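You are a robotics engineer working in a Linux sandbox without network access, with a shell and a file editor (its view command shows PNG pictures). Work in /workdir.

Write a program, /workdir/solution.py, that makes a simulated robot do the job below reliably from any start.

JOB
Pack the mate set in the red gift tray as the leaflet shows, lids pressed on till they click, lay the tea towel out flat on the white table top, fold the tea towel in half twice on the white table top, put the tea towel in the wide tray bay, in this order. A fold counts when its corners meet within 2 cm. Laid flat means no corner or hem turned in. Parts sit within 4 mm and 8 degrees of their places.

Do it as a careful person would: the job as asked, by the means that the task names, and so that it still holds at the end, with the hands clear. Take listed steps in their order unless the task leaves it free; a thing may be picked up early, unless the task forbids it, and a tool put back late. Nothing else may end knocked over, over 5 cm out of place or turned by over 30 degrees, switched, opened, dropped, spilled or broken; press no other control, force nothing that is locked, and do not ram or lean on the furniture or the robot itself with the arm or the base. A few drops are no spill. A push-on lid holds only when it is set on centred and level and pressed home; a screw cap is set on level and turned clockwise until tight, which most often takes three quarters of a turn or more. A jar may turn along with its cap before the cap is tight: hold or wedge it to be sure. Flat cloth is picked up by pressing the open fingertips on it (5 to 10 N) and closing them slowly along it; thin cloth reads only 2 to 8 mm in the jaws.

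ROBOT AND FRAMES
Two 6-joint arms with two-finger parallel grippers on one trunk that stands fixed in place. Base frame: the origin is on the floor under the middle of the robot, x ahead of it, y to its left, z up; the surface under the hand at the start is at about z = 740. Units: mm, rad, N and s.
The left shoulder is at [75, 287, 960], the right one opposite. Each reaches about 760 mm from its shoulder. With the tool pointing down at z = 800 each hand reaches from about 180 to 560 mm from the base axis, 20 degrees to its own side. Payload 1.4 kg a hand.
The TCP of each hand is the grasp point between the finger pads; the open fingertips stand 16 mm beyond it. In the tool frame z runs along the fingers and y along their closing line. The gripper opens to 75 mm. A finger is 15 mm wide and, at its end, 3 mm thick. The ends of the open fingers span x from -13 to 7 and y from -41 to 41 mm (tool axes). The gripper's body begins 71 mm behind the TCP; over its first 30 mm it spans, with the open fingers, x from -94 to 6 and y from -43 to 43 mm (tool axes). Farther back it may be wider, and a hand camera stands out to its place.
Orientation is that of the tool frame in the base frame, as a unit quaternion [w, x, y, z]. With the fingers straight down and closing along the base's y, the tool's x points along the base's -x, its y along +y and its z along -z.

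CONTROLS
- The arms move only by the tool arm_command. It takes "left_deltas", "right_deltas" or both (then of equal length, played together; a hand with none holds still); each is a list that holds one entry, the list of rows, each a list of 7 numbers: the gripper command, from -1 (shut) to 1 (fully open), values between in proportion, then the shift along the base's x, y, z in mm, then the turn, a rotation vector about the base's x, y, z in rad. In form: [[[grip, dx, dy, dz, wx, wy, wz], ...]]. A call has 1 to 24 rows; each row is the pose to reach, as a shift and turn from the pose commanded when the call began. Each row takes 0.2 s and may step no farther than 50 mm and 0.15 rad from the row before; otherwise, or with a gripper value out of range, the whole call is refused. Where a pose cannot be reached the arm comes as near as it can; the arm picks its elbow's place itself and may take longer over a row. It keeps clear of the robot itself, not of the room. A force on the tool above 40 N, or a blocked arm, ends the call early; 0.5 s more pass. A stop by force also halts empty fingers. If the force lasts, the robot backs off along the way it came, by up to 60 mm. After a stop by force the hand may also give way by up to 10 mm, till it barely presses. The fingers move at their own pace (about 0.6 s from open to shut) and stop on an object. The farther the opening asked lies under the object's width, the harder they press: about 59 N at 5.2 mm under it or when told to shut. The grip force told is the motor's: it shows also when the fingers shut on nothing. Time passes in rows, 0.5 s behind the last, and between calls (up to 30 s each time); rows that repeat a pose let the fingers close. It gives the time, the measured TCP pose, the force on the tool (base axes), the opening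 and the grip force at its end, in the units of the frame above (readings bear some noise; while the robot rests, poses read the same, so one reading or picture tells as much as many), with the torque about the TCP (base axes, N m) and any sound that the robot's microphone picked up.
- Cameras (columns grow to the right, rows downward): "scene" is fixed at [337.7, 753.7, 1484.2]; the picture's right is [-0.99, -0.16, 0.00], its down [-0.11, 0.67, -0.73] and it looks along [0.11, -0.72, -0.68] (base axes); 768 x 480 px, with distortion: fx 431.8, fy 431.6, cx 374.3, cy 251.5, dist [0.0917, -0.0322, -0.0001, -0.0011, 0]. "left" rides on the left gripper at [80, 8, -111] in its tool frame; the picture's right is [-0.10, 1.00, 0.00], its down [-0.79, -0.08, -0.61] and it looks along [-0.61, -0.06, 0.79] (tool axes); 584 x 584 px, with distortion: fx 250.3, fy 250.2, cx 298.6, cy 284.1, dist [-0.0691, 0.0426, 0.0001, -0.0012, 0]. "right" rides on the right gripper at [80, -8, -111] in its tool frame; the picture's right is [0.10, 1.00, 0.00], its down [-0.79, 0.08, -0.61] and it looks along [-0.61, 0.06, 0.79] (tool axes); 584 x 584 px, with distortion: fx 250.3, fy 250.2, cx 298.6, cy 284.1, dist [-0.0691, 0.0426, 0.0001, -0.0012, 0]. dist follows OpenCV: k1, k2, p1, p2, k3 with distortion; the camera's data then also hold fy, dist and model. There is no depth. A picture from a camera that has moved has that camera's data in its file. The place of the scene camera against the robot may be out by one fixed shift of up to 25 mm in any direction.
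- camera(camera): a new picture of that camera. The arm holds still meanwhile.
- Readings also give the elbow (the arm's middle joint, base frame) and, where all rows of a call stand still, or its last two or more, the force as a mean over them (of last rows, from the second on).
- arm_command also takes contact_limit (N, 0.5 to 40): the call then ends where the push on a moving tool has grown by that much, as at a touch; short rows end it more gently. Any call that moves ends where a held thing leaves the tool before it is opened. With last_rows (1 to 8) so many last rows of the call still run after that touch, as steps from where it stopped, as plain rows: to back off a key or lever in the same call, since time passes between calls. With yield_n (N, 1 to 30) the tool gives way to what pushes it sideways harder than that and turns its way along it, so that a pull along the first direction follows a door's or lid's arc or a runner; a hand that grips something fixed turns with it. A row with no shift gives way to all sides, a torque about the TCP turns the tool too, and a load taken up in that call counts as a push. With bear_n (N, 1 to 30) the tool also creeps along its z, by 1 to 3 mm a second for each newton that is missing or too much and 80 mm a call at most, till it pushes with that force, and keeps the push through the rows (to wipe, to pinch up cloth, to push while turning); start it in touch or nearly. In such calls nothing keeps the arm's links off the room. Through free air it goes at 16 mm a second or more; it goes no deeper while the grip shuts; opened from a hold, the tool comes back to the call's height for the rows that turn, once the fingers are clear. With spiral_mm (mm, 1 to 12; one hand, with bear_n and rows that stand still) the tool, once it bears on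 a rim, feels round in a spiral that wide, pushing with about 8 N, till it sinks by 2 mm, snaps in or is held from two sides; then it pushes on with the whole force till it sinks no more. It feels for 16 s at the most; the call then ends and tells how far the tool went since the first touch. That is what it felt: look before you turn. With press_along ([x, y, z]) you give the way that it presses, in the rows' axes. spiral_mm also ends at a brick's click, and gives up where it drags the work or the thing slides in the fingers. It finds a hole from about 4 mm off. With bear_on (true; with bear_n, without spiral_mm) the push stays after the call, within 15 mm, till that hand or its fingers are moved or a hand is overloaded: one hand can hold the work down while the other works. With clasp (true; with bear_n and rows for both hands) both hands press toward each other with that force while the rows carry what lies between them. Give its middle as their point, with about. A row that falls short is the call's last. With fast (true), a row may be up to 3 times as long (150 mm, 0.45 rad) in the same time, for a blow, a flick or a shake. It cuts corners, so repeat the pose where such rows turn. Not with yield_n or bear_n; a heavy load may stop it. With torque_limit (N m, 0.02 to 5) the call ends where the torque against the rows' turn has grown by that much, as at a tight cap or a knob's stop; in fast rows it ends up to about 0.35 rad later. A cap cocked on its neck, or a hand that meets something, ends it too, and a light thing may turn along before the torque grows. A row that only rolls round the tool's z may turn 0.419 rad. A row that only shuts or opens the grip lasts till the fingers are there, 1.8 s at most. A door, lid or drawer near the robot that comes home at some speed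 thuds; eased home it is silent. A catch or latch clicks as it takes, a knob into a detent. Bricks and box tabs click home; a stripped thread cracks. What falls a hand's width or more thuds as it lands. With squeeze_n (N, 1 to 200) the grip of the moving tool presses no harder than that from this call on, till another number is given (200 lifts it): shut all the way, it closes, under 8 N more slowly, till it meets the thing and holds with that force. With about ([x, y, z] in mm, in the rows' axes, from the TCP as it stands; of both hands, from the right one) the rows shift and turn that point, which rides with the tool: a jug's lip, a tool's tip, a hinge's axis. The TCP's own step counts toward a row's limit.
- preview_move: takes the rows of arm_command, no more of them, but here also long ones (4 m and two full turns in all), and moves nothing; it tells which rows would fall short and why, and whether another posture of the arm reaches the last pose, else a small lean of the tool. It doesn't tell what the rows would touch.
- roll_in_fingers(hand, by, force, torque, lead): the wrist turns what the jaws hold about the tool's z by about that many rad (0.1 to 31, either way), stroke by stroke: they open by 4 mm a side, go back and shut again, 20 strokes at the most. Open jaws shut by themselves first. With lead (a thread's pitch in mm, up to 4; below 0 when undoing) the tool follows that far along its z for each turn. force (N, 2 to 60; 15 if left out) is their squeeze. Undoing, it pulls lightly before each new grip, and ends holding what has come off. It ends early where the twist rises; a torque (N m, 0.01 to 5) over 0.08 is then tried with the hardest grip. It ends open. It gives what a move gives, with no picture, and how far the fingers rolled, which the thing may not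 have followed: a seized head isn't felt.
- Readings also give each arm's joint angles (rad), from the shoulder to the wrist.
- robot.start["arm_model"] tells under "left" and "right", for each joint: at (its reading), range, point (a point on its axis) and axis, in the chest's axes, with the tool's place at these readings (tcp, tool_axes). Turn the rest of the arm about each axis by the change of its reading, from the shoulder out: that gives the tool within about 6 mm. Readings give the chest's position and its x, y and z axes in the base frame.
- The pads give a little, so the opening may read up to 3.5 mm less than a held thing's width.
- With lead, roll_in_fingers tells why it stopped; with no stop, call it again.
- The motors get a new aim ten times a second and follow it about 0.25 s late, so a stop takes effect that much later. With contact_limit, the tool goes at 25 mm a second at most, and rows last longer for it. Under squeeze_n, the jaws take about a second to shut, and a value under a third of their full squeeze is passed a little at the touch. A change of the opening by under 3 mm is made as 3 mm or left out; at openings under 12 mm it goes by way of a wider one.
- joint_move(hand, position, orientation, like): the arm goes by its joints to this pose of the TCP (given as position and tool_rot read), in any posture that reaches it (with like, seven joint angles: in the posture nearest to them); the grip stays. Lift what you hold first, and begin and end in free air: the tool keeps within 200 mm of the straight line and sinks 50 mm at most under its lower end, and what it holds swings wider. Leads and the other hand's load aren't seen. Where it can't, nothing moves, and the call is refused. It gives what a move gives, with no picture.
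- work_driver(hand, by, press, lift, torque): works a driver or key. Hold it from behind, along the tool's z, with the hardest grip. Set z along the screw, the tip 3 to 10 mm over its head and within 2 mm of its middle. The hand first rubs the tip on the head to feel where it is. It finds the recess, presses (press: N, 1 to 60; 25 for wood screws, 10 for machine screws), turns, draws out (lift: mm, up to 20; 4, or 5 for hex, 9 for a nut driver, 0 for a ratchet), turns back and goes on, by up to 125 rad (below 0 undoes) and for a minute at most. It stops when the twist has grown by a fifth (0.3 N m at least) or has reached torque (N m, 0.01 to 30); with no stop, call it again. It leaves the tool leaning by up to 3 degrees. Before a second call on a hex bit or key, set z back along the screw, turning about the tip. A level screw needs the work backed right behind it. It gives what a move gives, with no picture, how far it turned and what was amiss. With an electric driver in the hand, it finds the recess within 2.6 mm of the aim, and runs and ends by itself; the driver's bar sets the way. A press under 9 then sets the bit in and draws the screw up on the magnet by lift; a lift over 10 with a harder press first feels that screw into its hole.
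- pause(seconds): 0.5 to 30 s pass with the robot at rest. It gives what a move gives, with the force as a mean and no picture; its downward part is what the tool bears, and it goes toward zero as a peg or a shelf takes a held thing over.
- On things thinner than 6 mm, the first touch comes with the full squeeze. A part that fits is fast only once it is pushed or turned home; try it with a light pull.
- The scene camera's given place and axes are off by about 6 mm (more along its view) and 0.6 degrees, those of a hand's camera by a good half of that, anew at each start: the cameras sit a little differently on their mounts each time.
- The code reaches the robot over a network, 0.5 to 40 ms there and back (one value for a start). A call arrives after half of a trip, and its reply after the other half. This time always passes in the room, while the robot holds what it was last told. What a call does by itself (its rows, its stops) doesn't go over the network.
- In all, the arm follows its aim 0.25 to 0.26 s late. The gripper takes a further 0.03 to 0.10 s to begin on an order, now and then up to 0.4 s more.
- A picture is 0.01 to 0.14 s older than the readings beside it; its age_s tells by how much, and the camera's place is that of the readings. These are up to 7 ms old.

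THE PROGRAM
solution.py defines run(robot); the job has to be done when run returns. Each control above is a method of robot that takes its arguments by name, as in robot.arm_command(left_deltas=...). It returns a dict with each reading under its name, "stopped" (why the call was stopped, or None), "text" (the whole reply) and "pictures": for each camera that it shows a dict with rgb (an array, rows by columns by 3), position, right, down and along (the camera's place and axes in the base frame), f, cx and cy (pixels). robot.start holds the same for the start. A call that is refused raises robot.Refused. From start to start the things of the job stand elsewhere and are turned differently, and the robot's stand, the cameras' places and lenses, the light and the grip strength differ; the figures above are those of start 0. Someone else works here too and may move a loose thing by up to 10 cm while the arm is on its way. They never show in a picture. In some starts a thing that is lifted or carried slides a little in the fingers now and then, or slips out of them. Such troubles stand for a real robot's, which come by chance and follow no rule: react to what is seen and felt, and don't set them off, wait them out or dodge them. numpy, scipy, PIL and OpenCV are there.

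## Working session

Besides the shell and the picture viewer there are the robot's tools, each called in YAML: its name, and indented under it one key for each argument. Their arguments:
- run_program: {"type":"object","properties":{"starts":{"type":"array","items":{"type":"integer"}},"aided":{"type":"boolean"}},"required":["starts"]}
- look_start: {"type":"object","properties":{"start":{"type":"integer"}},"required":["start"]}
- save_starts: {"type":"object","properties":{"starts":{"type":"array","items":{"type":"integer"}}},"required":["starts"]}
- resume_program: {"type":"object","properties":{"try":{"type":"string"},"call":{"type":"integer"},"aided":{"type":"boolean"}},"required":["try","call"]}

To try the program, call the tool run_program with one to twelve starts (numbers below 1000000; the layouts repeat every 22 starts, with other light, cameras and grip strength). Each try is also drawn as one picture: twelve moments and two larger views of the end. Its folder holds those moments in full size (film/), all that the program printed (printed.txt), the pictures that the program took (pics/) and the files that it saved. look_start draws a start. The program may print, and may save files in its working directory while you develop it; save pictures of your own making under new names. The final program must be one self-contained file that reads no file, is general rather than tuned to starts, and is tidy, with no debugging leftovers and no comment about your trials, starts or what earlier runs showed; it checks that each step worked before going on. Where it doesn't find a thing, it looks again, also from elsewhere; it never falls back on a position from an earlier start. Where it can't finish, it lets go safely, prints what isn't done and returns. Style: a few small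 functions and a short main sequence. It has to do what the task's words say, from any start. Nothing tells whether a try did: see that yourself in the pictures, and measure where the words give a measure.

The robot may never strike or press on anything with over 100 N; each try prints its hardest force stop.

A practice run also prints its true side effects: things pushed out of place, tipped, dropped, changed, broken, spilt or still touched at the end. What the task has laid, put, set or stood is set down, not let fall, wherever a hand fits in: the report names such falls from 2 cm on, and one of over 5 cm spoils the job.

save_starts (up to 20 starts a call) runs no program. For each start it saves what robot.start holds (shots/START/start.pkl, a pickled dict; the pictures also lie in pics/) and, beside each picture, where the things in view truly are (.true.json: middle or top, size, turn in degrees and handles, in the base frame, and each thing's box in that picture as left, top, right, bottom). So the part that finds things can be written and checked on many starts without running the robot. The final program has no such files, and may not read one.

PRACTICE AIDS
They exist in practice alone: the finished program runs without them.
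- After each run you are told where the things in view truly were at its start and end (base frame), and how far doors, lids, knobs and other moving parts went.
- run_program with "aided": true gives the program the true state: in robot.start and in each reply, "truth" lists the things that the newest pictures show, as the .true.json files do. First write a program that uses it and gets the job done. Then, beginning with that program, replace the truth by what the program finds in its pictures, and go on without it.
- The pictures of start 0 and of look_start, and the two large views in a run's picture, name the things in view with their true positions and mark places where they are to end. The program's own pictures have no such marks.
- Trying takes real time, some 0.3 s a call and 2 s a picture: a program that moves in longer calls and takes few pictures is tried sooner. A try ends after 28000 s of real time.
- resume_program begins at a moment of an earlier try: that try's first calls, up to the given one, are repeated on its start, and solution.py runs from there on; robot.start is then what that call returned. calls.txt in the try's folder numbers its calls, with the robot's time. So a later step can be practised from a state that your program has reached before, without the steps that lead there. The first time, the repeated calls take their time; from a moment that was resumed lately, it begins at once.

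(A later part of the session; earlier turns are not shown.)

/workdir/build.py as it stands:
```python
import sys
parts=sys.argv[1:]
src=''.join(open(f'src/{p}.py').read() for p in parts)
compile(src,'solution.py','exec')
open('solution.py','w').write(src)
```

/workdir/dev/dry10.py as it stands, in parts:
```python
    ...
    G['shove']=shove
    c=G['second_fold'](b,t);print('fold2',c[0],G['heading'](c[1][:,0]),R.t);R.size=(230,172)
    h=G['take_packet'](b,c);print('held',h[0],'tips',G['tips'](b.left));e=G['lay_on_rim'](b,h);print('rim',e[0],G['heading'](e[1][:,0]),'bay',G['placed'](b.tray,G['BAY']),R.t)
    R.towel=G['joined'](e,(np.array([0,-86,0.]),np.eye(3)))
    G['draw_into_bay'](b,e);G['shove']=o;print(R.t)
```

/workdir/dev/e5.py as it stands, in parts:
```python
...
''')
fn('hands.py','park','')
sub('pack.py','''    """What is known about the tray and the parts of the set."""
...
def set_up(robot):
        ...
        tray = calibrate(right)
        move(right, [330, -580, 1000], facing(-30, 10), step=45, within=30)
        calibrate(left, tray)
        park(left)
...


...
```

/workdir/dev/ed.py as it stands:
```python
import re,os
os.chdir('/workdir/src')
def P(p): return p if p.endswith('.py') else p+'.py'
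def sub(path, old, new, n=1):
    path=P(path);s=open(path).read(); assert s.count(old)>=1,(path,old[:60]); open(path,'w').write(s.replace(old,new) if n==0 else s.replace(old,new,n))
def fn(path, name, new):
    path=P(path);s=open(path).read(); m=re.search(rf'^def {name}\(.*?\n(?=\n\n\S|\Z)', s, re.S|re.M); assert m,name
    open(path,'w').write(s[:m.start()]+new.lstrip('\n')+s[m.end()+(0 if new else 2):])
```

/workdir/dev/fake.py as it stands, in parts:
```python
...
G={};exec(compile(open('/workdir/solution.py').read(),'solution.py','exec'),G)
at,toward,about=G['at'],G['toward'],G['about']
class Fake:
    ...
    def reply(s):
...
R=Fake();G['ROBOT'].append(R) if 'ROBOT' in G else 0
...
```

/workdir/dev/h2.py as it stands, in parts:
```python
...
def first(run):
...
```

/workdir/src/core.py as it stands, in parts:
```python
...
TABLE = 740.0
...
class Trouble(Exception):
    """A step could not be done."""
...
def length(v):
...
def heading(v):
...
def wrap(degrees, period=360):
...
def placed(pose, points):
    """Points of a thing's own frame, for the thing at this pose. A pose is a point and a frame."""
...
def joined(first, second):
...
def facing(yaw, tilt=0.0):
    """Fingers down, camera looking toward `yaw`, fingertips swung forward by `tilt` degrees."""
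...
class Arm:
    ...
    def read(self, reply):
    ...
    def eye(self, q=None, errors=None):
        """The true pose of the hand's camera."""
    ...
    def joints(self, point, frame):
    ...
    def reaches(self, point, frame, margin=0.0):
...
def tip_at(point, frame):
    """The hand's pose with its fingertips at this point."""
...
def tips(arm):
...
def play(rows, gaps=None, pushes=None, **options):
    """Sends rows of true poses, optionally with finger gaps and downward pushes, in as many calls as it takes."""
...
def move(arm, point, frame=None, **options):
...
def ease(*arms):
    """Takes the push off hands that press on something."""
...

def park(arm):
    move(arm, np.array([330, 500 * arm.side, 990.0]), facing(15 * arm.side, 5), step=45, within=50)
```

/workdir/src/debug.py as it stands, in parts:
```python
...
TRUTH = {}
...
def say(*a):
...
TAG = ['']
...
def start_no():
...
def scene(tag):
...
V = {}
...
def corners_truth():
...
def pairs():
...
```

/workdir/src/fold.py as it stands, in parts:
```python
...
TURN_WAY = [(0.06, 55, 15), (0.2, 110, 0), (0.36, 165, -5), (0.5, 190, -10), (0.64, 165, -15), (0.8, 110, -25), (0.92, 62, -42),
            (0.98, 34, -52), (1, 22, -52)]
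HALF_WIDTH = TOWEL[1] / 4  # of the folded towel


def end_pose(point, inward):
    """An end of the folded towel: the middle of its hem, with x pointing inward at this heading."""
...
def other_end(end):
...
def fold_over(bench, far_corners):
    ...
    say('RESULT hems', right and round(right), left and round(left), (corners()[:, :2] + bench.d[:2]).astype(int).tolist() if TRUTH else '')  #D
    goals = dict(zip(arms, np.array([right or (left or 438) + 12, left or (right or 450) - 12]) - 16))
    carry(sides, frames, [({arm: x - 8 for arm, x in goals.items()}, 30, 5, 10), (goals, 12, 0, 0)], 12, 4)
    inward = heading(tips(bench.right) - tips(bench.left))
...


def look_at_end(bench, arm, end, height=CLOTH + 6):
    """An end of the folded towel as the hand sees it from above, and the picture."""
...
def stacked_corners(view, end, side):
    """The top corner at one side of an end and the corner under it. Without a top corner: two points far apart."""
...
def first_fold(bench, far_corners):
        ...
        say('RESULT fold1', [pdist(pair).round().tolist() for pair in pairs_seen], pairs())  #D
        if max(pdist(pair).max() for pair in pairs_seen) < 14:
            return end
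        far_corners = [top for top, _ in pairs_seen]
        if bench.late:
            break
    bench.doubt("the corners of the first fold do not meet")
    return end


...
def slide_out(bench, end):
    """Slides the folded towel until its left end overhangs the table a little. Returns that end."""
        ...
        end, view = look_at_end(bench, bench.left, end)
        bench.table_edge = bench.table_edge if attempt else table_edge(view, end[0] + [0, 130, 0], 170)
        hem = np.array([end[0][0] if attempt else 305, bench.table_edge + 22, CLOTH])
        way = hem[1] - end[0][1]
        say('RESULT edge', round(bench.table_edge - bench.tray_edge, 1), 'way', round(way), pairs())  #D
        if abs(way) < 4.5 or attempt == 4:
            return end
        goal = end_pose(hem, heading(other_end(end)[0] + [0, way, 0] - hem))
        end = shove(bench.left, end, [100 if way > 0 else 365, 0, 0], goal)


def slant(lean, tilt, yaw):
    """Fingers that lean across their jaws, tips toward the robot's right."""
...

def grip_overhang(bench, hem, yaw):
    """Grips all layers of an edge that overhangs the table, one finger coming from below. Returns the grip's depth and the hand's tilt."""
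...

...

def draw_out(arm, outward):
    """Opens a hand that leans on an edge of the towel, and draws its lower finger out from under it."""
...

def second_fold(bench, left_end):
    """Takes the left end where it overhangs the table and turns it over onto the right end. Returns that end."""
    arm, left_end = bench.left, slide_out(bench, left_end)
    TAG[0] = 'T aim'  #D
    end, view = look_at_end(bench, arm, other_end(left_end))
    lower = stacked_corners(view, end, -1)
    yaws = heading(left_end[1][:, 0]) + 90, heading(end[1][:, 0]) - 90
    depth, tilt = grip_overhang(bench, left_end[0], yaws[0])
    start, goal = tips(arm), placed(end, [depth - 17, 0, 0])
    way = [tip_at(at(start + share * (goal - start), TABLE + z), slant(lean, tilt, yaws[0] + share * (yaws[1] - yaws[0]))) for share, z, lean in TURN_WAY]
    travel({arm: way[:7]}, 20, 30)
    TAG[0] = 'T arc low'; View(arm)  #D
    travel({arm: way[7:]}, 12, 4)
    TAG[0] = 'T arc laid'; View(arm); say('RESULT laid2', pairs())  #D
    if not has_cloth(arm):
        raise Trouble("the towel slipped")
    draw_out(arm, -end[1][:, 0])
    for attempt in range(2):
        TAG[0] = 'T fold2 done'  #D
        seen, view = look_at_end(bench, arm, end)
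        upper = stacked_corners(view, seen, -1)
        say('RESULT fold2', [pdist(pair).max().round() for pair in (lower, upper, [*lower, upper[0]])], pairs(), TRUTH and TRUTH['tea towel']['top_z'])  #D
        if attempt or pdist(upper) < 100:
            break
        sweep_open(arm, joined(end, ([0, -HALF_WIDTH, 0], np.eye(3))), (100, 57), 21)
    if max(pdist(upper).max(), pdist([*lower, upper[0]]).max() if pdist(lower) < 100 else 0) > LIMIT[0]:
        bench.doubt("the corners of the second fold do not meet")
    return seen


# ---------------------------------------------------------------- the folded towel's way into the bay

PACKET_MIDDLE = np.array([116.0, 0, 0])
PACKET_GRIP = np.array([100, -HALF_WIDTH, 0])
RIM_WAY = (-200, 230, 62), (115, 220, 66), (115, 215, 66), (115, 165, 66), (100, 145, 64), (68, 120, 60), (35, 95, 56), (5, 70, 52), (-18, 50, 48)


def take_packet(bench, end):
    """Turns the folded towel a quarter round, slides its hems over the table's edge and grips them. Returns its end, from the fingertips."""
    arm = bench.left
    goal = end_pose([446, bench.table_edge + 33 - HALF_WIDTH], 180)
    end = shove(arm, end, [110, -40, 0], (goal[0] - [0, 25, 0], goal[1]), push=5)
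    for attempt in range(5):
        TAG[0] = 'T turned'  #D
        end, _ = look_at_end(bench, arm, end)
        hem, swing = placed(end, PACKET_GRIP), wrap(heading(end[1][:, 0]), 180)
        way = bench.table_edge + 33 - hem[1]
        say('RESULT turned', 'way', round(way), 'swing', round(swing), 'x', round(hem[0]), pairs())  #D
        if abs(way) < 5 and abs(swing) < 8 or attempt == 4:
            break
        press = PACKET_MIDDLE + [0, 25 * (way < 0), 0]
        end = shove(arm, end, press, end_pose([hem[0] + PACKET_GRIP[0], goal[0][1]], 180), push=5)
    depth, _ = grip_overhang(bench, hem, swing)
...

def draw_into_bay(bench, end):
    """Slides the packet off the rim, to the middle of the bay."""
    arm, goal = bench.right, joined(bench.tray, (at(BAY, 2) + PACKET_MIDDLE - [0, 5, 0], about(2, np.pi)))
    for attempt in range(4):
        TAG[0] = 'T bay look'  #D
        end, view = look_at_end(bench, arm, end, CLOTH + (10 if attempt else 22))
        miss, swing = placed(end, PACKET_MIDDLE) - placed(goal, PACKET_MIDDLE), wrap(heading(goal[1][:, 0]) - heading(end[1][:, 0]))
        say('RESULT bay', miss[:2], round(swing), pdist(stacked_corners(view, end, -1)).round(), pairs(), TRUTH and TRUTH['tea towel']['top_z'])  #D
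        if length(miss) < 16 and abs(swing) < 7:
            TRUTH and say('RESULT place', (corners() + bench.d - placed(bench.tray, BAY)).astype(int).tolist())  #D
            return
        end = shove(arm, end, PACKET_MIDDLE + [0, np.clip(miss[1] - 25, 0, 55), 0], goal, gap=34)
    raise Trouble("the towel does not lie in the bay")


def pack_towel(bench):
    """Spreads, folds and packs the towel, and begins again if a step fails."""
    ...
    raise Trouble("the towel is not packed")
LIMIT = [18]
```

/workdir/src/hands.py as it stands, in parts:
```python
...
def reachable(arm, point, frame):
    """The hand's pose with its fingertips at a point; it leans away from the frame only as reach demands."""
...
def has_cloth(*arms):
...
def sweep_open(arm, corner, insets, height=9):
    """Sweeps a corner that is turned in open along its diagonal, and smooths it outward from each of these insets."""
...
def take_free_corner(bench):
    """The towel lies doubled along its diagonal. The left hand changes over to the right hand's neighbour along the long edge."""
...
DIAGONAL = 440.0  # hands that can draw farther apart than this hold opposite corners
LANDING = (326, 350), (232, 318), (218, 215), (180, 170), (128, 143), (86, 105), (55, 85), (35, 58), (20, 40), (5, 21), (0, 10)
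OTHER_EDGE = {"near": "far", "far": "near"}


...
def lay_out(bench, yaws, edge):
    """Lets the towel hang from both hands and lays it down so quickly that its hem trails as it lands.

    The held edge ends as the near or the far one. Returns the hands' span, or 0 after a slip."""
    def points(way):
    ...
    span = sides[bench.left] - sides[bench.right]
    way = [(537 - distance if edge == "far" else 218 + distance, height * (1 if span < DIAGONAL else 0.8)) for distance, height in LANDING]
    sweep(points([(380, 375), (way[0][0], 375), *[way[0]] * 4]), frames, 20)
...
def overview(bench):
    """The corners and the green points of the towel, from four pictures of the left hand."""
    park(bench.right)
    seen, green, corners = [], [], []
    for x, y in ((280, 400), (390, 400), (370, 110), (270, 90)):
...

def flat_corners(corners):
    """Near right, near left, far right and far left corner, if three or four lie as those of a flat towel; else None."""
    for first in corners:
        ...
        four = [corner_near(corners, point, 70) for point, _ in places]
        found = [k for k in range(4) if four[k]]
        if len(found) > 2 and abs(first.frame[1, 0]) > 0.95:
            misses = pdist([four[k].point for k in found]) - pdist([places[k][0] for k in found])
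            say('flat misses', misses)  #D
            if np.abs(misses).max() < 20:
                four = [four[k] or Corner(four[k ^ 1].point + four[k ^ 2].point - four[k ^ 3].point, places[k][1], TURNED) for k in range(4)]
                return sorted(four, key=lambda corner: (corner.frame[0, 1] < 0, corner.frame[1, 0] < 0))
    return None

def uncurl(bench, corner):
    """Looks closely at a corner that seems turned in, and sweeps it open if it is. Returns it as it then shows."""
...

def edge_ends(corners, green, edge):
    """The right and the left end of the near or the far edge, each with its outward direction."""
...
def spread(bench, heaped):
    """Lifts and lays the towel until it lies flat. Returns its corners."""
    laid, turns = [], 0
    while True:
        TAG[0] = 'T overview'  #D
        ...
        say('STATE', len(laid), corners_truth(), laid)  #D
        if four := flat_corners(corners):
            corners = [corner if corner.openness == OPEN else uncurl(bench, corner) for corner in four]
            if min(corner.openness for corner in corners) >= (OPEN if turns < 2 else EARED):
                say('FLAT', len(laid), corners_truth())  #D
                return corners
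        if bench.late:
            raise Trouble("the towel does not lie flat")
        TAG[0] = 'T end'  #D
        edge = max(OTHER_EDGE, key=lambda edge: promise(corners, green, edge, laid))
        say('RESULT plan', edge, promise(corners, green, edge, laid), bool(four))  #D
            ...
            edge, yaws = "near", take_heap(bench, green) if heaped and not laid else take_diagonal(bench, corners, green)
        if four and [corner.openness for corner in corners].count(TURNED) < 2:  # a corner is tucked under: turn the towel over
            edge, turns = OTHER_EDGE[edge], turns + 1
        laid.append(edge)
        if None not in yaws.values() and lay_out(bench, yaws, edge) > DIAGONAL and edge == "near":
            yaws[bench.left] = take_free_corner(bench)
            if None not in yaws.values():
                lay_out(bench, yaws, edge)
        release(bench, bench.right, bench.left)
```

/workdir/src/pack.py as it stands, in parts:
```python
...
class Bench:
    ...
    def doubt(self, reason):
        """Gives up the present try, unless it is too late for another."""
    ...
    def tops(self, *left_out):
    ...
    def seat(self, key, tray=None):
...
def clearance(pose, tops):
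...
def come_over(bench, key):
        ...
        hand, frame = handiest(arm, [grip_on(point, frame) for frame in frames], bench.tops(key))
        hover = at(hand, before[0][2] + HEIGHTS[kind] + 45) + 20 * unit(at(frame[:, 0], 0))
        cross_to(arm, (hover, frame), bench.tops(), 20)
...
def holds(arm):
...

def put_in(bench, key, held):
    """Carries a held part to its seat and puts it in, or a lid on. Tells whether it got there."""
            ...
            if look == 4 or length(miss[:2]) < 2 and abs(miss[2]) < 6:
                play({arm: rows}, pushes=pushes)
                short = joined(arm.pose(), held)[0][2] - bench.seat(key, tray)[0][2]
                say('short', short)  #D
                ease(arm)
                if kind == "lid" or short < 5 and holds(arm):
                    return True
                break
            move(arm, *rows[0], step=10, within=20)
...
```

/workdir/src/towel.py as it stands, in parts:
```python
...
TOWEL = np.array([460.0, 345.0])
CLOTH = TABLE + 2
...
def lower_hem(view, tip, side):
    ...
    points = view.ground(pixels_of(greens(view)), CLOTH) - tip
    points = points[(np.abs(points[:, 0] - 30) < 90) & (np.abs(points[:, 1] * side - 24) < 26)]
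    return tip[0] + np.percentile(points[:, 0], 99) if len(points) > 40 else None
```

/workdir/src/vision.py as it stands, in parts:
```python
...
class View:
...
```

View /workdir/v/a.png

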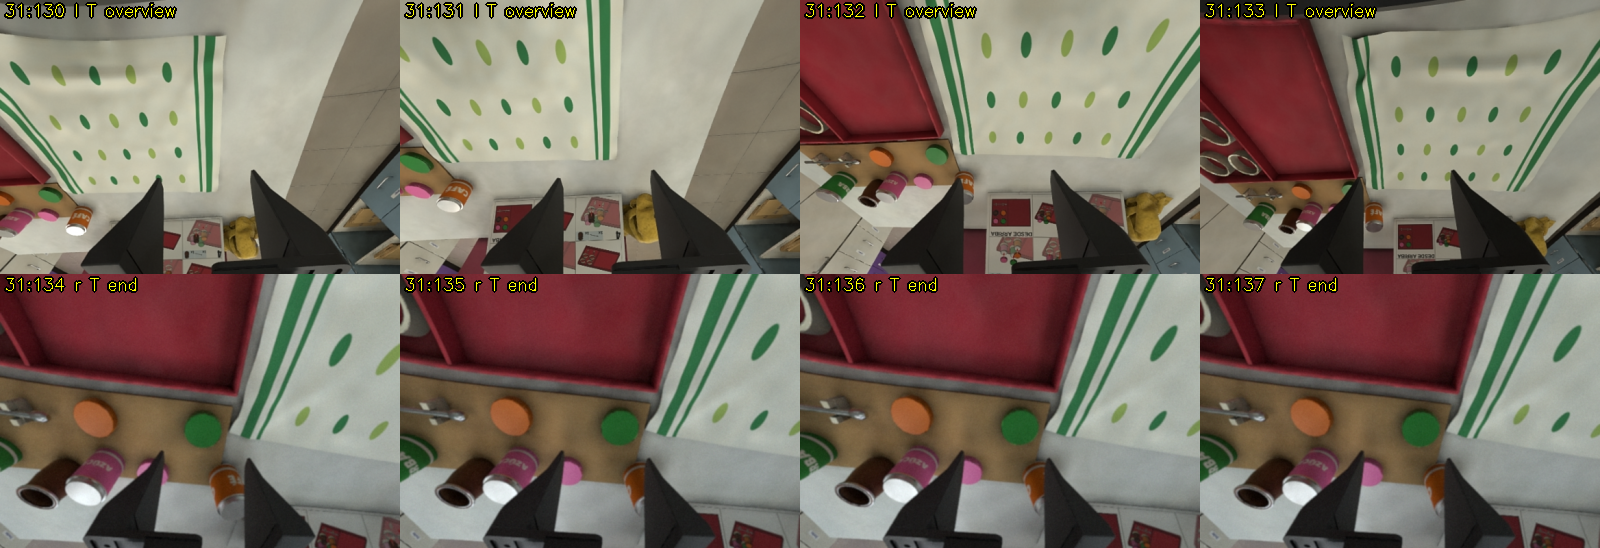

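```bash
cd /workdir/dev; for f in hands fold pack towel; do cp ../src/$f.py ../src/${f}_v9.py; done; cat > e54.py <<'E'
from ed import *
# ---- lids
sub('pack','''                play({arm: rows}, pushes=pushes)
                short = joined(arm.pose(), held)[0][2] - bench.seat(key, tray)[0][2]
                say('short', short)  #D
                ease(arm)
                if kind == "lid" or short < 5 and holds(arm):
                    return True
''','''                short = lead_in(arm, rows, pushes, kind == "lid")
                if holds(arm) and short < (1 + 1.5 * attempt if kind == "lid" else 5):
                    return True
''')
sub('pack','''def put_in(bench, key, held):''','''def lead_in(arm, rows, pushes, feel):
    """Leads a held part home, feeling round for its seat if it is to and the part stays high. Returns how high it stays."""
    point, frame = rows[-1]
    play({arm: rows}, pushes=pushes)
    say('short', arm.point[2] - point[2] + 1)  #D
    if feel and arm.point[2] > point[2]:
        play({arm: [(spot, frame) for spot in [*circle(point, 3.5, 0, 495, 12), point, point]]}, pushes=6)
        say('RESULT felt', arm.point - point)  #D
    short = arm.point[2] - point[2]
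    ease(arm)
    return short


def put_in(bench, key, held):''')
sub('pack','''        hover = at(hand,''','''        say('clearance', key, round(clearance((hand, frame), bench.tops(key, ("tin", key[1])))))  #D
        if clearance((hand, frame), bench.tops(key, ("tin", key[1]))) < -12:
            raise Trouble(f"the {key[1]} {kind} is hemmed in")
        hover = at(hand,''')
# ---- spread
s=open('hands.py').read()
a=s.index('def uncurl(');b=s.index('def edge_ends(')
open('hands.py','w').write(s[:a]+s[b:])
sub('hands','''    laid, turns = [], 0
''','''    laid = []
''')
sub('hands','''        if four := flat_corners(corners):
            corners = [corner if corner.openness == OPEN else uncurl(bench, corner) for corner in four]
            if min(corner.openness for corner in corners) >= (OPEN if turns < 2 else EARED):
                say('FLAT', len(laid), corners_truth())  #D
                return corners
''','''        four = flat_corners(corners)
        if four and min(corner.openness for corner in four) >= (OPEN if len(laid) < 3 else EARED):
            say('FLAT', len(laid), corners_truth())  #D
            return four
''')
sub('hands','''        if four and [corner.openness for corner in corners].count(TURNED) < 2:  # a corner is tucked under: turn the towel over
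            edge, turns = OTHER_EDGE[edge], turns + 1
        laid.append(edge)
        if None not in yaws.values() and lay_out(bench, yaws, edge) > DIAGONAL and edge == "near":
            yaws[bench.left] = take_free_corner(bench)
            if None not in yaws.values():
                lay_out(bench, yaws, edge)
''','''        laid.append(edge)
        if None not in yaws.values() and lay_out(bench, yaws, edge) > DIAGONAL:
            laid[-1], yaws[bench.left] = "near", take_free_corner(bench)
            if None not in yaws.values():
                lay_out(bench, yaws, "near")
''')
sub('hands','''    way = [(537 - distance if edge == "far" else 218 + distance, height''','''    way = [(537 - distance if edge == "far" and span < DIAGONAL else 218 + distance, height''')
sub('hands','''    The held edge ends as the near or the far one. Returns''','''    The held edge ends as the near or the far one; a diagonal always as the near one. Returns''')
sub('hands','''OTHER_EDGE = {"near": "far", "far": "near"}
''','')
sub('hands','max(OTHER_EDGE, key','max(("near", "far"), key')
sub('hands','''def flat_corners(corners):
    """Near right, near left, far right and far left corner, if three or four lie as those of a flat towel; else None."""''','''def flat_corners(corners):
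    """Near right, near left, far right and far left corner, if they lie as those of a flat towel; else None."""''')
sub('hands','''        found = [k for k in range(4) if four[k]]
        if len(found) > 2 and abs(first.frame[1, 0]) > 0.95:
            misses = pdist([four[k].point for k in found]) - pdist([places[k][0] for k in found])
            say('flat misses', misses)  #D
            if np.abs(misses).max() < 20:
                four = [four[k] or Corner(four[k ^ 1].point + four[k ^ 2].point - four[k ^ 3].point, places[k][1], TURNED) for k in range(4)]
''','''        if all(four) and abs(first.frame[1, 0]) > 0.95:
            misses = pdist([corner.point for corner in four]) - pdist([point for point, _ in places])
            say('flat misses', misses)  #D
            if np.abs(misses).max() < 21:
''')
# ---- fold 1
sub('towel','''    points = points[(np.abs(points[:, 0] - 30) < 90) & (np.abs(points[:, 1] * side - 24) < 26)]
    return tip[0] + np.percentile(points[:, 0], 99) if len(points) > 40 else None''','''    points = points[(np.abs(points[:, 0] - 30) < 90) & (np.abs(points[:, 1] * side - 24) < 26)]
    return tip[0] + ahead if len(points) > 40 and (ahead := np.percentile(points[:, 0], 99)) > 5 else None''')
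sub('fold','''    goals = dict(zip(arms, np.array([right or (left or 438) + 12, left or (right or 450) - 12]) - 16))
''','''    right, left = right or (left or 420) + 26, left or (right or 446) - 26
    goals = {bench.right: right - 11, bench.left: left - 21}
    sides = {arm: y + 3 + (right - left) / 6 for arm, y in sides.items()}
''')
sub('fold','''        if max(pdist(pair).max() for pair in pairs_seen) < 14:
            return end
        far_corners = [top for top, _ in pairs_seen]
        if bench.late:
            break
''','''        if (miss := max(pdist(pair).max() for pair in pairs_seen)) < 14:
            return end
        far_corners = [top for top, _ in pairs_seen]
        if bench.late or miss > 60:
            break
''')
# ---- fold 2
sub('fold','''        if abs(way) < 4.5 or attempt == 4:
            return end
        goal = end_pose(hem, heading''','''        if -5 < way < 5 + attempt or attempt == 4:
            return end
        goal = end_pose(hem + [0, way / 40, 0], heading''')
sub('fold','''        bench.table_edge = bench.table_edge if attempt else table_edge(view, end[0] + [0, 130, 0], 170)
        hem = np.array([end[0][0] if attempt else 305, bench.table_edge + 22, CLOTH])
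''','''        bench.table_edge = bench.table_edge or table_edge(view, end[0] + [0, 130, 0], 170)
        hem = np.array([end[0][0] if attempt else 305, bench.table_edge + 22, CLOTH])
''')
fn('fold','grip_overhang','''
def grip_overhang(bench, hem, yaw, low):
    """Grips all layers of an edge that overhangs the table, one finger coming from this far below.

    Returns the grip's depth and the hand's tilt, or None."""
    def rows(way):
        return {arm: [tip_at(at(hem + out * toward(yaw + 90), TABLE + z) - gap / 2 * frame[:, 1], frame) for out, z, gap in way]}

    arm, depth = bench.left, np.clip(hem[1] - bench.table_edge - 4, 12, 20)
    options = sorted(product((35, 30), range(4, 41, 3)), key=lambda pair: pair[1] - 2 * pair[0])
    lean, tilt = next((pair for pair in options if arm.reaches(*tip_at(at(hem - [0, 10, 0], TABLE + 40), slant(*pair, yaw)), 0.03)), options[-1])
    arm.gap, frame = 75, slant(lean, tilt, yaw)
    travel(rows([(22, 70, 75), (22, 10 - low, 75), (10, -low, 75)]), 30, 5)
    travel(rows([(-depth, -low, 75)]), 10, 4)
    TAG[0] = 'T under'; View(arm)  #D
    way = np.c_[-depth - np.array([0, 0, 0, 1, 3, 5, 6, 6, 6, 6]), [*np.linspace(7 - low, 16, 6), 16, 16, 16, 16], [66, 56, 46, 36, 26, 14, 0, 0, 0, 0]]
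    play(rows(way), {arm: way[:, 2]})
    say('RESULT held', arm.opening, lean, tilt, 'depth', round(depth), 'yaw', round(yaw)); TAG[0] = 'T held'; View(arm)  #D
    if has_cloth(arm):
        return depth + 6, tilt
    arm.gap = 75
    travel({arm: [arm.pose()] * 3 + rows([(22, 0, 75), (22, 70, 75)])[arm]}, 15, 20)
    return None
''')
fn('fold','second_fold','''
def second_fold(bench, left_end):
    """Takes the left end where it overhangs the table and turns it over onto the right end. Returns that end."""
    arm = bench.left
    for _ in range(3):
        left_end = slide_out(bench, left_end)
        TAG[0] = 'T aim'  #D
        end, view = look_at_end(bench, arm, other_end(left_end))
        if grip := grip_overhang(bench, left_end[0], heading(left_end[1][:, 0]) + 90, 27):
            turn_over(arm, left_end, end, *grip)
            return check_packet(bench, end, stacked_corners(view, end, -1))
    raise Trouble("the towel's end could not be gripped")


def turn_over(arm, held_end, end, depth, tilt):
    """Takes the held end of the towel in an arc onto its other end, and lets it go."""
    yaws = heading(held_end[1][:, 0]) + 90, heading(end[1][:, 0]) - 90
    start, goal = tips(arm), placed(end, [depth - 13, 0, 0])
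    way = [tip_at(at(start + share * (goal - start), TABLE + z), slant(lean, tilt, yaws[0] + share * (yaws[1] - yaws[0]))) for share, z, lean in TURN_WAY]
    travel({arm: way[:7]}, 20, 30)
    TAG[0] = 'T arc low'; View(arm)  #D
    travel({arm: way[7:]}, 12, 4)
    TAG[0] = 'T arc laid'; View(arm); say('RESULT laid2', pairs())  #D
    if not has_cloth(arm):
        raise Trouble("the towel slipped")
    draw_out(arm, -end[1][:, 0])


def check_packet(bench, end, lower):
    """Checks that the packet's upper corners lie on the lower ones, and sweeps them open if they are turned in. Returns its end."""
    for attempt in range(2):
        TAG[0] = 'T fold2 done'  #D
        seen, view = look_at_end(bench, bench.left, end)
        upper = stacked_corners(view, seen, -1)
        say('RESULT fold2', [pdist(pair).max().round() for pair in (lower, upper, [*lower, upper[0]])], pairs(), TRUTH and TRUTH['tea towel']['top_z'])  #D
        if attempt or pdist(upper) < 100:
            break
        sweep_open(bench.left, joined(end, ([0, -HALF_WIDTH, 0], np.eye(3))), (100, 57), 21)
    if max(pdist(upper).max(), pdist([*lower, upper[0]]).max() if pdist(lower) < 100 else 0) > MEET:
        bench.doubt("the corners of the second fold do not meet")
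    return seen
''')
sub('fold','''HALF_WIDTH = TOWEL[1] / 4  # of the folded towel
''','''HALF_WIDTH = TOWEL[1] / 4  # of the folded towel
MEET = 19.0
''')
sub('fold','LIMIT = [18]\n','')
sub('fold','''PACKET_MIDDLE = np.array([116.0, 0, 0])
PACKET_GRIP = np.array([100, -HALF_WIDTH, 0])
RIM_WAY = (-200, 230, 62), (115, 220, 66), (115, 215, 66), (115, 165, 66), (100, 145, 64), (68, 120, 60), (35, 95, 56), (5, 70, 52), (-18, 50, 48)
''','''PACKET_MIDDLE = np.array([113.0, 0, 0])
LIFT_WAY = (5, 55, 40), (30, 130, 45), (80, 200, 50), (170, 255, 50)
RIM_WAY = (-150, 255), (60, 255), (175, 245), (175, 218), (150, 203), (115, 187), (85, 165), (55, 135), (25, 100), (0, 72), (-22, 50)
''')
fn('fold','take_packet','''
def take_packet(bench, end):
    """Slides the packet until its crease overhangs the table, and grips it there. Returns the hand's tilt."""
    for attempt in range(8):
        crease = placed(end, 2 * PACKET_MIDDLE)
        way = bench.table_edge + 27 - crease[1]
        say('RESULT crease', 'way', round(way), round(heading(end[1][:, 0])), pairs())  #D
        if abs(way) > 5 + attempt:
            end = shove(bench.left, end, PACKET_MIDDLE, end_pose(end[0] + [0, way, 0], 90), push=5)
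        elif grip := grip_overhang(bench, crease, heading(end[1][:, 0]) - 90, 21):
            return grip[1]
        TAG[0] = 'T turned'  #D
        end, _ = look_at_end(bench, bench.left, end)
    raise Trouble("the folded towel's crease could not be gripped")
''')
fn('fold','lay_on_rim','''
def lay_on_rim(bench, tilt):
    """Carries the packet to the bay, hanging by its crease, and trails it down over the rim. Returns its end."""
    def pose(point, lean):
        poses = [tip_at(point, slant(angle, tilt, heading(bench.tray[1][:, 0]))) for angle in range(lean, 90, 3)]
        return next((pose for pose in poses if arm.reaches(*pose, 0.05)), None) or reachable(arm, point, slant(lean, tilt, 0))

    arm, start = bench.left, tips(bench.left)
    way = [pose(at(start - [0, back, 0], TABLE + z), lean) for back, z, lean in LIFT_WAY]
    way += [pose(placed(bench.tray, [0, TRAY_HALF[1] - inside, z]), 48) for inside, z in RIM_WAY]
    travel({arm: way[:7]}, 22, 30)
    TAG[0] = 'T carried'; View(arm); scene('carried'); say('RESULT carried', pairs())  #D
    if not has_cloth(arm):
        raise Trouble("the towel slipped")
    travel({arm: way[7:]}, 12, 8)
    TAG[0] = 'T on rim'; View(arm); scene('rim'); say('RESULT on rim', pairs())  #D
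    draw_out(arm, bench.tray[1][:, 1])
    park(arm)
    return joined(bench.tray, end_pose([0, TRAY_HALF[1] - 160], 90)[::1])
''')
sub('fold','''    return joined(bench.tray, end_pose([0, TRAY_HALF[1] - 160], 90)[::1])''','''    return end_pose(placed(bench.tray, [0, TRAY_HALF[1] - 160, 0]), heading(bench.tray[1][:, 1]))''')
fn('fold','draw_into_bay','''
def draw_into_bay(bench, end):
    """Slides the packet off the rim, to the middle of the bay."""
    arm, inward = bench.right, heading(bench.tray[1][:, 0]) + V['turn']
    goal = end_pose(placed(bench.tray, BAY) - PACKET_MIDDLE[0] * toward(inward), inward)
    for attempt in range(4):
        TAG[0] = 'T bay look'  #D
        end, view = look_at_end(bench, arm, end, CLOTH + 10)
        miss, swing = placed(end, PACKET_MIDDLE) - placed(goal, PACKET_MIDDLE), wrap(inward - heading(end[1][:, 0]))
        say('RESULT bay', miss[:2], round(swing), pdist(stacked_corners(view, end, -1)).round(), pairs(), TRUTH and TRUTH['tea towel']['top_z'])  #D
        if length(miss) < (18 if V['turn'] > 90 else 8) and abs(swing) < 8:
            TRUTH and say('RESULT place', (corners() + bench.d - placed(bench.tray, BAY)).astype(int).tolist()); scene('place')  #D
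            return
        end = shove(arm, end, [65 if attempt == 0 else 90, 0, 0], goal, gap=56, push=4)
    raise Trouble("the towel does not lie in the bay")
''')
sub('fold','''            park(bench.right)
            return draw_into_bay''','''            park(bench.right, 600)
            return draw_into_bay''')
sub('core','''def park(arm):
    move(arm, np.array([330, 500 * arm.side, 990.0]), facing(15 * arm.side, 5), step=45, within=50)''','''def park(arm, out=500):
    move(arm, np.array([330, out * arm.side, 990.0]), facing((out - 400) / 7 * arm.side, 5), step=45, within=50)''')
sub('main','''        move(right, [330, -580, 1000], facing(-30, 10), step=45, within=30)
''','''        park(right, 600)
''')
E
python3 e54.py; cd ..; cat > src/x33.py <<'E'
PATIENCE = 5000
STOP = 530
MEET = 40
class Stop(Exception): pass
_note = note
def note(reply, *a):
    _note(reply, *a)
    if reply['time_s'] > STOP: raise Stop()
_towel_view = towel_view
def pack_set(b):
    V['turn'] = 180 if start_no() % 2 else 90
def towel_view(b, *a):
    view = _towel_view(b, *a)
    view.hide(placed(b.tray, [(x, y, z) for x in (165, 380) for y in (-260, 205) for z in (0, 90)]))
    return view
E
python3 build.py core vision tray parts pack towel hands fold main debug x33; cd dev; cat > dry11.py <<'E'
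from fake import *
np.set_printoptions(precision=1,suppress=True,linewidth=200)
G['STOP']=1e9
for te,tx,tn in ((-178,360,180),(-78,310,90)):
    G['V']['turn']=tn
    b=G['Bench'](G['Arm'](R,'left'),G['Arm'](R,'right'),(np.array([tx,te-212.5,740.]),np.eye(3)));b.d=np.zeros(3)
    G['BENCH'].append(b);G['TAG'][0]='T';G['say']('=====',te)
    R.towel=(at([208,b.right_edge+10],742),about(2,np.pi/2)@about(0,np.pi));R.size=(460,345)
    four=G['spread'](b,False);print('spread',[f[0] for f in four],R.t)
    old=G['stretch']
    def stretch(*a):
        r=old(*a);y=r[b.right];R.towel=(at([430,y-29],742),about(2,np.pi/2));R.size=(460,172)
        return {b.right:y,b.left:y+402}
    G['stretch']=stretch;G['table_edge']=lambda *a:te+705
    t=G['first_fold'](b,[f.point for f in four[2:]]);print('fold1',t[0],G['heading'](t[1][:,0]),R.t);G['stretch']=old
    o=G['shove']
    def shove(arm,end,*a,**k):
        m=o(arm,end,*a,**k);R.towel=G['joined'](G['joined'](m,G['undone'](end)),R.towel);print('  shove',end[0],'->',m[0],round(G['heading'](m[1][:,0])));return m
    G['shove']=shove
    c=G['second_fold'](b,t);print('fold2',c[0],G['heading'](c[1][:,0]),R.t);R.size=(230,172)
    G['park'](b.right,600)
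    h=G['take_packet'](b,c);print('tilt',h,'tips',G['tips'](b.left))
    ot=G['travel']
    def travel(paths,*a,**k):
        for arm,p in paths.items():
            for q in p: print('    ',q[0],q[1][:,2]*100,np.degrees(arm.joints(*q)).round())
        return ot(paths,*a,**k)
    G['travel']=travel
    e=G['lay_on_rim'](b,h);print('rim',e[0],G['heading'](e[1][:,0]),'bay',G['placed'](b.tray,G['BAY']),R.t);G['travel']=ot
    R.towel=G['joined'](e,(np.array([0,-86,0.]),np.eye(3)))
    G['draw_into_bay'](b,e);G['shove']=o;print(R.t)
E
python3 dry11.py
```

```text
spread [array([208. , -59.5, 744. ]), array([207.8, 399.4, 744. ]), array([551.2, -59.6, 744. ]), array([552.5, 399.5, 744. ])] 7.8999999999999995
fold1 [342.7 403.5 742. ] -90.00676254955987 93.8
  shove [342.8 403.2 742. ] -> [306.8 554.7 742. ] -86
  shove [306.7 554.9 742. ] -> [308.4 537.8 742. ] -86
  shove [308.4 537.8 742. ] -> [309.3 560.4 742. ] -86
  shove [309.3 560.4 742. ] -> [312.7 539.4 742. ] -86
fold2 [346.7  80.4 742. ] 94.21752683456839 170.89999999999998
  shove [346.7  80.4 742. ] -> [347.6 330.6 742. ] 90
tilt 10 tips [342.7 533.  751.6]
     [346.3 538.4 808.5] [ 20.4 -60.8 -76.8] [ 49.  59.  65.  79. -33.  54.]
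     [344.6 513.3 883.9] [ 29.4 -60.6 -73.9] [ 49.  44.  74.  82. -38.  56.]
     [342.2 463.3 954.1] [ 41.4 -61.6 -67.1] [ 47.  26.  86.  81. -46.  59.]
     [ 342.6  374.8 1007.8] [ 39.5 -69.6 -60. ] [ 37.  14.  94.  83. -52.  48.]
     [ 364.1  -15.4 1006.4] [ 17.4 -73.2 -65.9] [-31.  12. 101.  29. -33. -47.]
     [ 364.1 -225.4 1006.4] [ 17.4 -73.2 -65.9] [-51.  45.  53.  36. -19. -64.]
     [ 362.4 -337.4  991. ] [ 17.4 -91.9 -35.3] [-56.  62.  43.   7. -21. -78.]
     [ 363.1 -337.7  964.8] [ 17.4 -90.  -40.1] [-57.  64.  42.  10. -21. -76.]
     [ 364.1 -313.8  952.2] [ 17.4 -82.6 -53.6] [-56.  63.  39.  22. -19. -71.]
     [ 364.1 -280.4  938.4] [ 17.4 -73.2 -65.9] [-55.  60.  41.  32. -16. -66.]
     [ 364.1 -250.4  916.4] [ 17.4 -73.2 -65.9] [-53.  52.  61.  21. -18. -65.]
     [ 364.1 -220.4  886.4] [ 17.4 -73.2 -65.9] [-51.  48.  76.  11. -19. -64.]
     [ 364.1 -190.4  851.4] [ 17.4 -73.2 -65.9] [-49.  46.  87.   1. -21. -62.]
     [ 364.1 -165.4  823.4] [ 17.4 -73.2 -65.9] [-47.  46.  94.  -5. -22. -60.]
     [ 364.1 -143.4  801.4] [ 17.4 -73.2 -65.9] [-45.  47. 100. -11. -23. -59.]
     [ 365.6 -108.1  889.7] [ 18.2 -73.8 -64.9] [-41.  31. 104.   1. -26. -56.]
     [ 365.6 -108.1  924.7] [ 18.2 -73.8 -64.9] [-41.  28. 100.   8. -26. -56.]
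     [ 365.6 -108.1  984.7] [ 18.2 -73.8 -64.9] [-41.  24.  92.  21. -26. -56.]
     [330. 500. 990.] [  8.4   2.2 -99.6] [35. 19. 79. 77. -2. 20.]
rim [ 360. -338.  742.] 90.0 bay [ 360.  -301.5  745. ] 221.1
  shove [ 358.3 -338.3  742. ] -> [ 467.3 -291.6  742. ] 180
239.6
spread [array([207.9, -17.6, 744. ]), array([207.9, 441.6, 744. ]), array([551.8, -17.4, 744. ]), array([551.5, 441.5, 744. ])] 253.20000000000002
fold1 [342.5 503.4 742. ] -90.00741396505228 338.6999999999997
  shove [342.8 503.2 742. ] -> [305.5 654.3 742. ] -86
  shove [305.3 654.3 742. ] -> [310.2 641.3 742. ] -86
  shove [310.3 641.4 742. ] -> [306.7 660.4 742. ] -86
  shove [306.5 660.4 742. ] -> [311.3 641.2 742. ] -86
fold2 [345.3 182.3 742. ] 94.20642001185506 421.3999999999999
  shove [345.3 182.3 742. ] -> [346.9 430.4 742. ] 90
tilt 37 tips [341.3 630.9 748.4]
     [337.3 636.8 808. ] [ 60.2 -51.3 -61.2] [ 64.  68.  49.  81. -50.  59.]
     [336.  611.4 882.9] [ 66.1 -49.8 -56.1] [ 64.  52.  63.  81. -54.  61.]
     [334.6 561.3 952.3] [ 71.6 -50.3 -48.4] [ 63.  36.  78.  81. -60.  63.]
     [ 336.3  473.3 1006.2] [ 64.6 -58.4 -49.1] [ 55.  22.  87.  83. -60.  48.]
     [ 306.    84.6 1006.4] [ 60.2 -59.4 -53.4] [-28. -28. 141.  11. -14. -53.]
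     [ 306.  -125.4 1006.4] [ 60.2 -59.4 -53.4] [-59.   7. 113.   4.  13. -70.]
     [ 306.  -240.4  996.4] [ 60.2 -59.4 -53.4] [-67.  30.  85.  10.  19. -74.]
     [ 306.  -240.4  969.4] [ 60.2 -59.4 -53.4] [-67.  31.  89.   5.  19. -74.]
     [ 306.  -215.4  954.4] [ 60.2 -59.4 -53.4] [-65.  27.  98.  -1.  18. -73.]
     [ 306.  -180.4  938.4] [ 60.2 -59.4 -53.4] [-63.  22. 109.  -8.  16. -72.]
     [ 306.  -150.4  916.4] [ 60.2 -59.4 -53.4] [-61.  20. 119. -15.  14. -71.]
     [ 306.  -120.4  886.4] [ 60.2 -59.4 -53.4] [-59.  20. 128. -25.  12. -69.]
     [306.  -90.4 851.4] [ 60.2 -59.4 -53.4] [-56.  22. 136. -36.  10. -68.]
     [306.  -65.4 823.4] [ 60.2 -59.4 -53.4] [-54.  26. 142. -46.   8. -66.]
     [306.  -43.4 801.4] [ 60.2 -59.4 -53.4] [-51.  30. 147. -54.   6. -65.]
     [308.8 -11.4 887.4] [ 45.2 -40.7 -79.4] [-47.   7. 128.   8.   3. -62.]
     [306.6  -8.5 919.9] [ 56.7 -55.1 -61.2] [-46.  -3. 141. -10.   2. -62.]
     [305.8  -7.6 978.6] [ 60.5 -59.8 -52.7] [-46. -12. 138.  -4.   1. -63.]
     [330. 500. 990.] [  8.4   2.2 -99.6] [35. 19. 79. 77. -2. 20.]
rim [ 310. -238.  742.] 90.0 bay [ 310.  -201.5  745. ] 469.1
  shove [ 308.2 -238.3  742. ] -> [ 310.3 -324.4  742. ] 90
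  shove [ 310.3 -324.6  742. ] -> [ 314. -306.  742.] 90
  shove [ 314. -306.  742.] -> [ 308.2 -324.4  742. ] 90
  shove [ 308.2 -324.4  742. ] -> [ 314.4 -304.1  742. ] 90Traceback (most recent call last):
  File "/workdir/dev/dry11.py", line 31, in <module>
    G['draw_into_bay'](b,e);G['shove']=o;print(R.t)
    ~~~~~~~~~~~~~~~~~~^^^^^
  File "solution.py", line 1914, in draw_into_bay
    raise Trouble("the towel does not lie in the bay")
Trouble: the towel does not lie in the bay
```

```bash
cd /workdir/dev; cat > e55.py <<'E'
from ed import *
sub('fold','''        poses = [tip_at(point, slant(angle, tilt, heading(bench.tray[1][:, 0]))) for angle in range(lean, 90, 3)]
        return next((pose for pose in poses if arm.reaches(*pose, 0.05)), None) or reachable(arm, point, slant(lean, tilt, 0))
''','''        poses = [tip_at(point, slant(angle, tilt, heading(bench.tray[1][:, 0]))) for angle in sorted(range(0, 90, 3), key=lambda a: abs(a - lean))]
        return next((pose for pose in poses if arm.reaches(*pose, 0.05)), None) or reachable(arm, point, poses[0][1])
''')
sub('fold','''    arm, start = bench.left, tips(bench.left)
    way = [pose(at(start - [0, back, 0], TABLE + z), lean) for back, z, lean in LIFT_WAY]
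    way += [pose(placed(bench.tray, [0, TRAY_HALF[1] - inside, z]), 48) for inside, z in RIM_WAY]
''','''    arm, start, x = bench.left, tips(bench.left), np.clip(335 - bench.tray[0][0], 0, 40)
    way = [pose(at(start - [0, back, 0], TABLE + z), 36) for back, z in LIFT_WAY]
    way += [pose(placed(bench.tray, [x, TRAY_HALF[1] - inside, z]), 45) for inside, z in RIM_WAY]
''')
sub('fold','LIFT_WAY = (5, 55, 40), (30, 130, 45), (80, 200, 50), (170, 255, 50)','LIFT_WAY = (5, 55), (30, 130), (80, 200), (170, 255)')
sub('fold','placed(bench.tray, [0, TRAY_HALF[1] - 160, 0])','placed(bench.tray, [x, TRAY_HALF[1] - 160, 0])')
E
python3 e55.py; cd ..; python3 build.py core vision tray parts pack towel hands fold main debug x33; cd dev; sed -i "s/np.degrees(arm.joints(\*q)).round())/np.degrees(arm.joints(*q)).round(),round(G['off_base'](q)),round((G['placed'](q,G['HAND_BALLS'][:,:3])[:,2]-G['HAND_BALLS'][:,3]).min()-740))/" dry11.py; python3 dry11.py 2>&1 | grep "^     "
```

```text
     [346.8 537.9 808.7] [ 17.4 -57.9 -79.7] [ 48.  58.  66.  78. -31.  51.] 113 34
     [346.8 511.4 884.7] [ 17.4 -49.2 -85.3] [ 45.  42.  74.  79. -28.  46.] 102 112
     [346.8 459.9 955.5] [ 17.4 -40.1 -90. ] [ 37.  26.  81.  80. -25.  37.] 129 186
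     [ 346.8  368.2 1011.1] [ 17.4 -30.4 -93.7] [ 22.  11.  86.  80. -20.  20.] 174 244
     [ 364.1  -16.  1007. ] [ 17.4 -69.6 -69.6] [-31.  13.  98.  33. -30. -46.] 155 229
     [ 364.1 -226.  1007. ] [ 17.4 -69.6 -69.6] [-52.  48.  45.  43. -17. -63.] 155 229
     [ 362.4 -337.4  991. ] [ 17.4 -91.9 -35.3] [-56.  62.  43.   7. -21. -78.] 111 210
     [ 363.1 -337.7  964.8] [ 17.4 -90.  -40.1] [-57.  64.  42.  10. -21. -76.] 98 184
     [ 364.1 -313.8  952.2] [ 17.4 -82.6 -53.6] [-56.  63.  39.  22. -19. -71.] 100 172
     [ 364.1 -280.4  938.4] [ 17.4 -73.2 -65.9] [-55.  60.  41.  32. -16. -66.] 100 160
     [ 364.1 -251.   917. ] [ 17.4 -69.6 -69.6] [-53.  54.  55.  27. -16. -64.] 91 139
     [ 364.1 -221.   887. ] [ 17.4 -69.6 -69.6] [-51.  49.  71.  17. -17. -63.] 78 109
     [ 364.1 -191.   852. ] [ 17.4 -69.6 -69.6] [-49.  47.  84.   7. -19. -61.] 73 74
     [ 364.1 -166.   824. ] [ 17.4 -69.6 -69.6] [-47.  46.  92.  -0. -20. -59.] 73 46
     [ 364.1 -144.   802. ] [ 17.4 -69.6 -69.6] [-45.  47.  97.  -6. -21. -58.] 73 24
     [ 365.5 -109.2  890. ] [ 18.3 -70.3 -68.7] [-42.  31. 101.   6. -24. -55.] 79 112
     [ 365.5 -109.2  925. ] [ 18.3 -70.3 -68.7] [-42.  28.  97.  13. -24. -55.] 94 147
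     [ 365.5 -109.2  985. ] [ 18.3 -70.3 -68.7] [-42.  25.  88.  26. -24. -55.] 135 207
     [330. 500. 990.] [  8.4   2.2 -99.6] [35. 19. 79. 77. -2. 20.] 155 234
     [337.3 635.8 808.7] [ 60.2 -46.9 -64.6] [ 64.  63.  58.  73. -48.  57.] 154 34
     [337.3 610.8 883.7] [ 60.2 -46.9 -64.6] [ 62.  50.  63.  78. -49.  55.] 130 109
     [337.3 560.8 953.7] [ 60.2 -46.9 -64.6] [ 59.  35.  73.  80. -49.  50.] 108 179
     [ 337.3  470.8 1008.7] [ 60.2 -46.9 -64.6] [ 51.  14.  90.  74. -50.  38.] 103 234
     [ 331.   84. 1007.] [ 60.2 -56.5 -56.5] [-27. -22. 135.  12. -14. -49.] 88 230
     [ 331. -126. 1007.] [ 60.2 -56.5 -56.5] [-57.  11. 106.   8.  11. -67.] 88 230
     [ 331. -241.  997.] [ 60.2 -56.5 -56.5] [-64.  33.  77.  16.  17. -71.] 79 220
     [ 331. -241.  970.] [ 60.2 -56.5 -56.5] [-64.  34.  81.  11.  17. -71.] 53 193
     [ 331. -216.  955.] [ 60.2 -56.5 -56.5] [-63.  30.  91.   4.  16. -70.] 40 178
     [ 331. -181.  939.] [ 60.2 -56.5 -56.5] [-61.  25. 103.  -2.  14. -69.] 26 162
     [ 331. -151.  917.] [ 60.2 -56.5 -56.5] [-59.  22. 113. -10.  13. -68.] 11 140
     [ 331. -121.  887.] [ 60.2 -56.5 -56.5] [-56.  22. 122. -19.  11. -66.] 4 110
     [331. -91. 852.] [ 60.2 -56.5 -56.5] [-53.  24. 131. -30.   8. -65.] 4 75
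     [331. -66. 824.] [ 60.2 -56.5 -56.5] [-51.  27. 137. -39.   6. -63.] 4 47
     [331. -44. 802.] [ 60.2 -56.5 -56.5] [-48.  30. 141. -47.   4. -62.] 4 25
     [330.8  -8.7 884.6] [ 60.5 -56.9 -55.6] [-44.   7. 144. -27.   0. -59.] 4 107
     [330.8  -8.7 919.6] [ 60.5 -56.9 -55.6] [-44.   0. 141. -17.   0. -59.] 11 142
     [330.8  -8.7 979.6] [ 60.5 -56.9 -55.6] [-44.  -7. 132.  -1.   0. -59.] 61 202
     [330. 500. 990.] [  8.4   2.2 -99.6] [35. 19. 79. 77. -2. 20.] 155 234
```

```bash
cd /workdir; sed -i 's/np.clip(335 - bench.tray/np.clip(343 - bench.tray/' src/fold.py; python3 build.py core vision tray parts pack towel hands fold main debug x33
```

```text
(no output)
```

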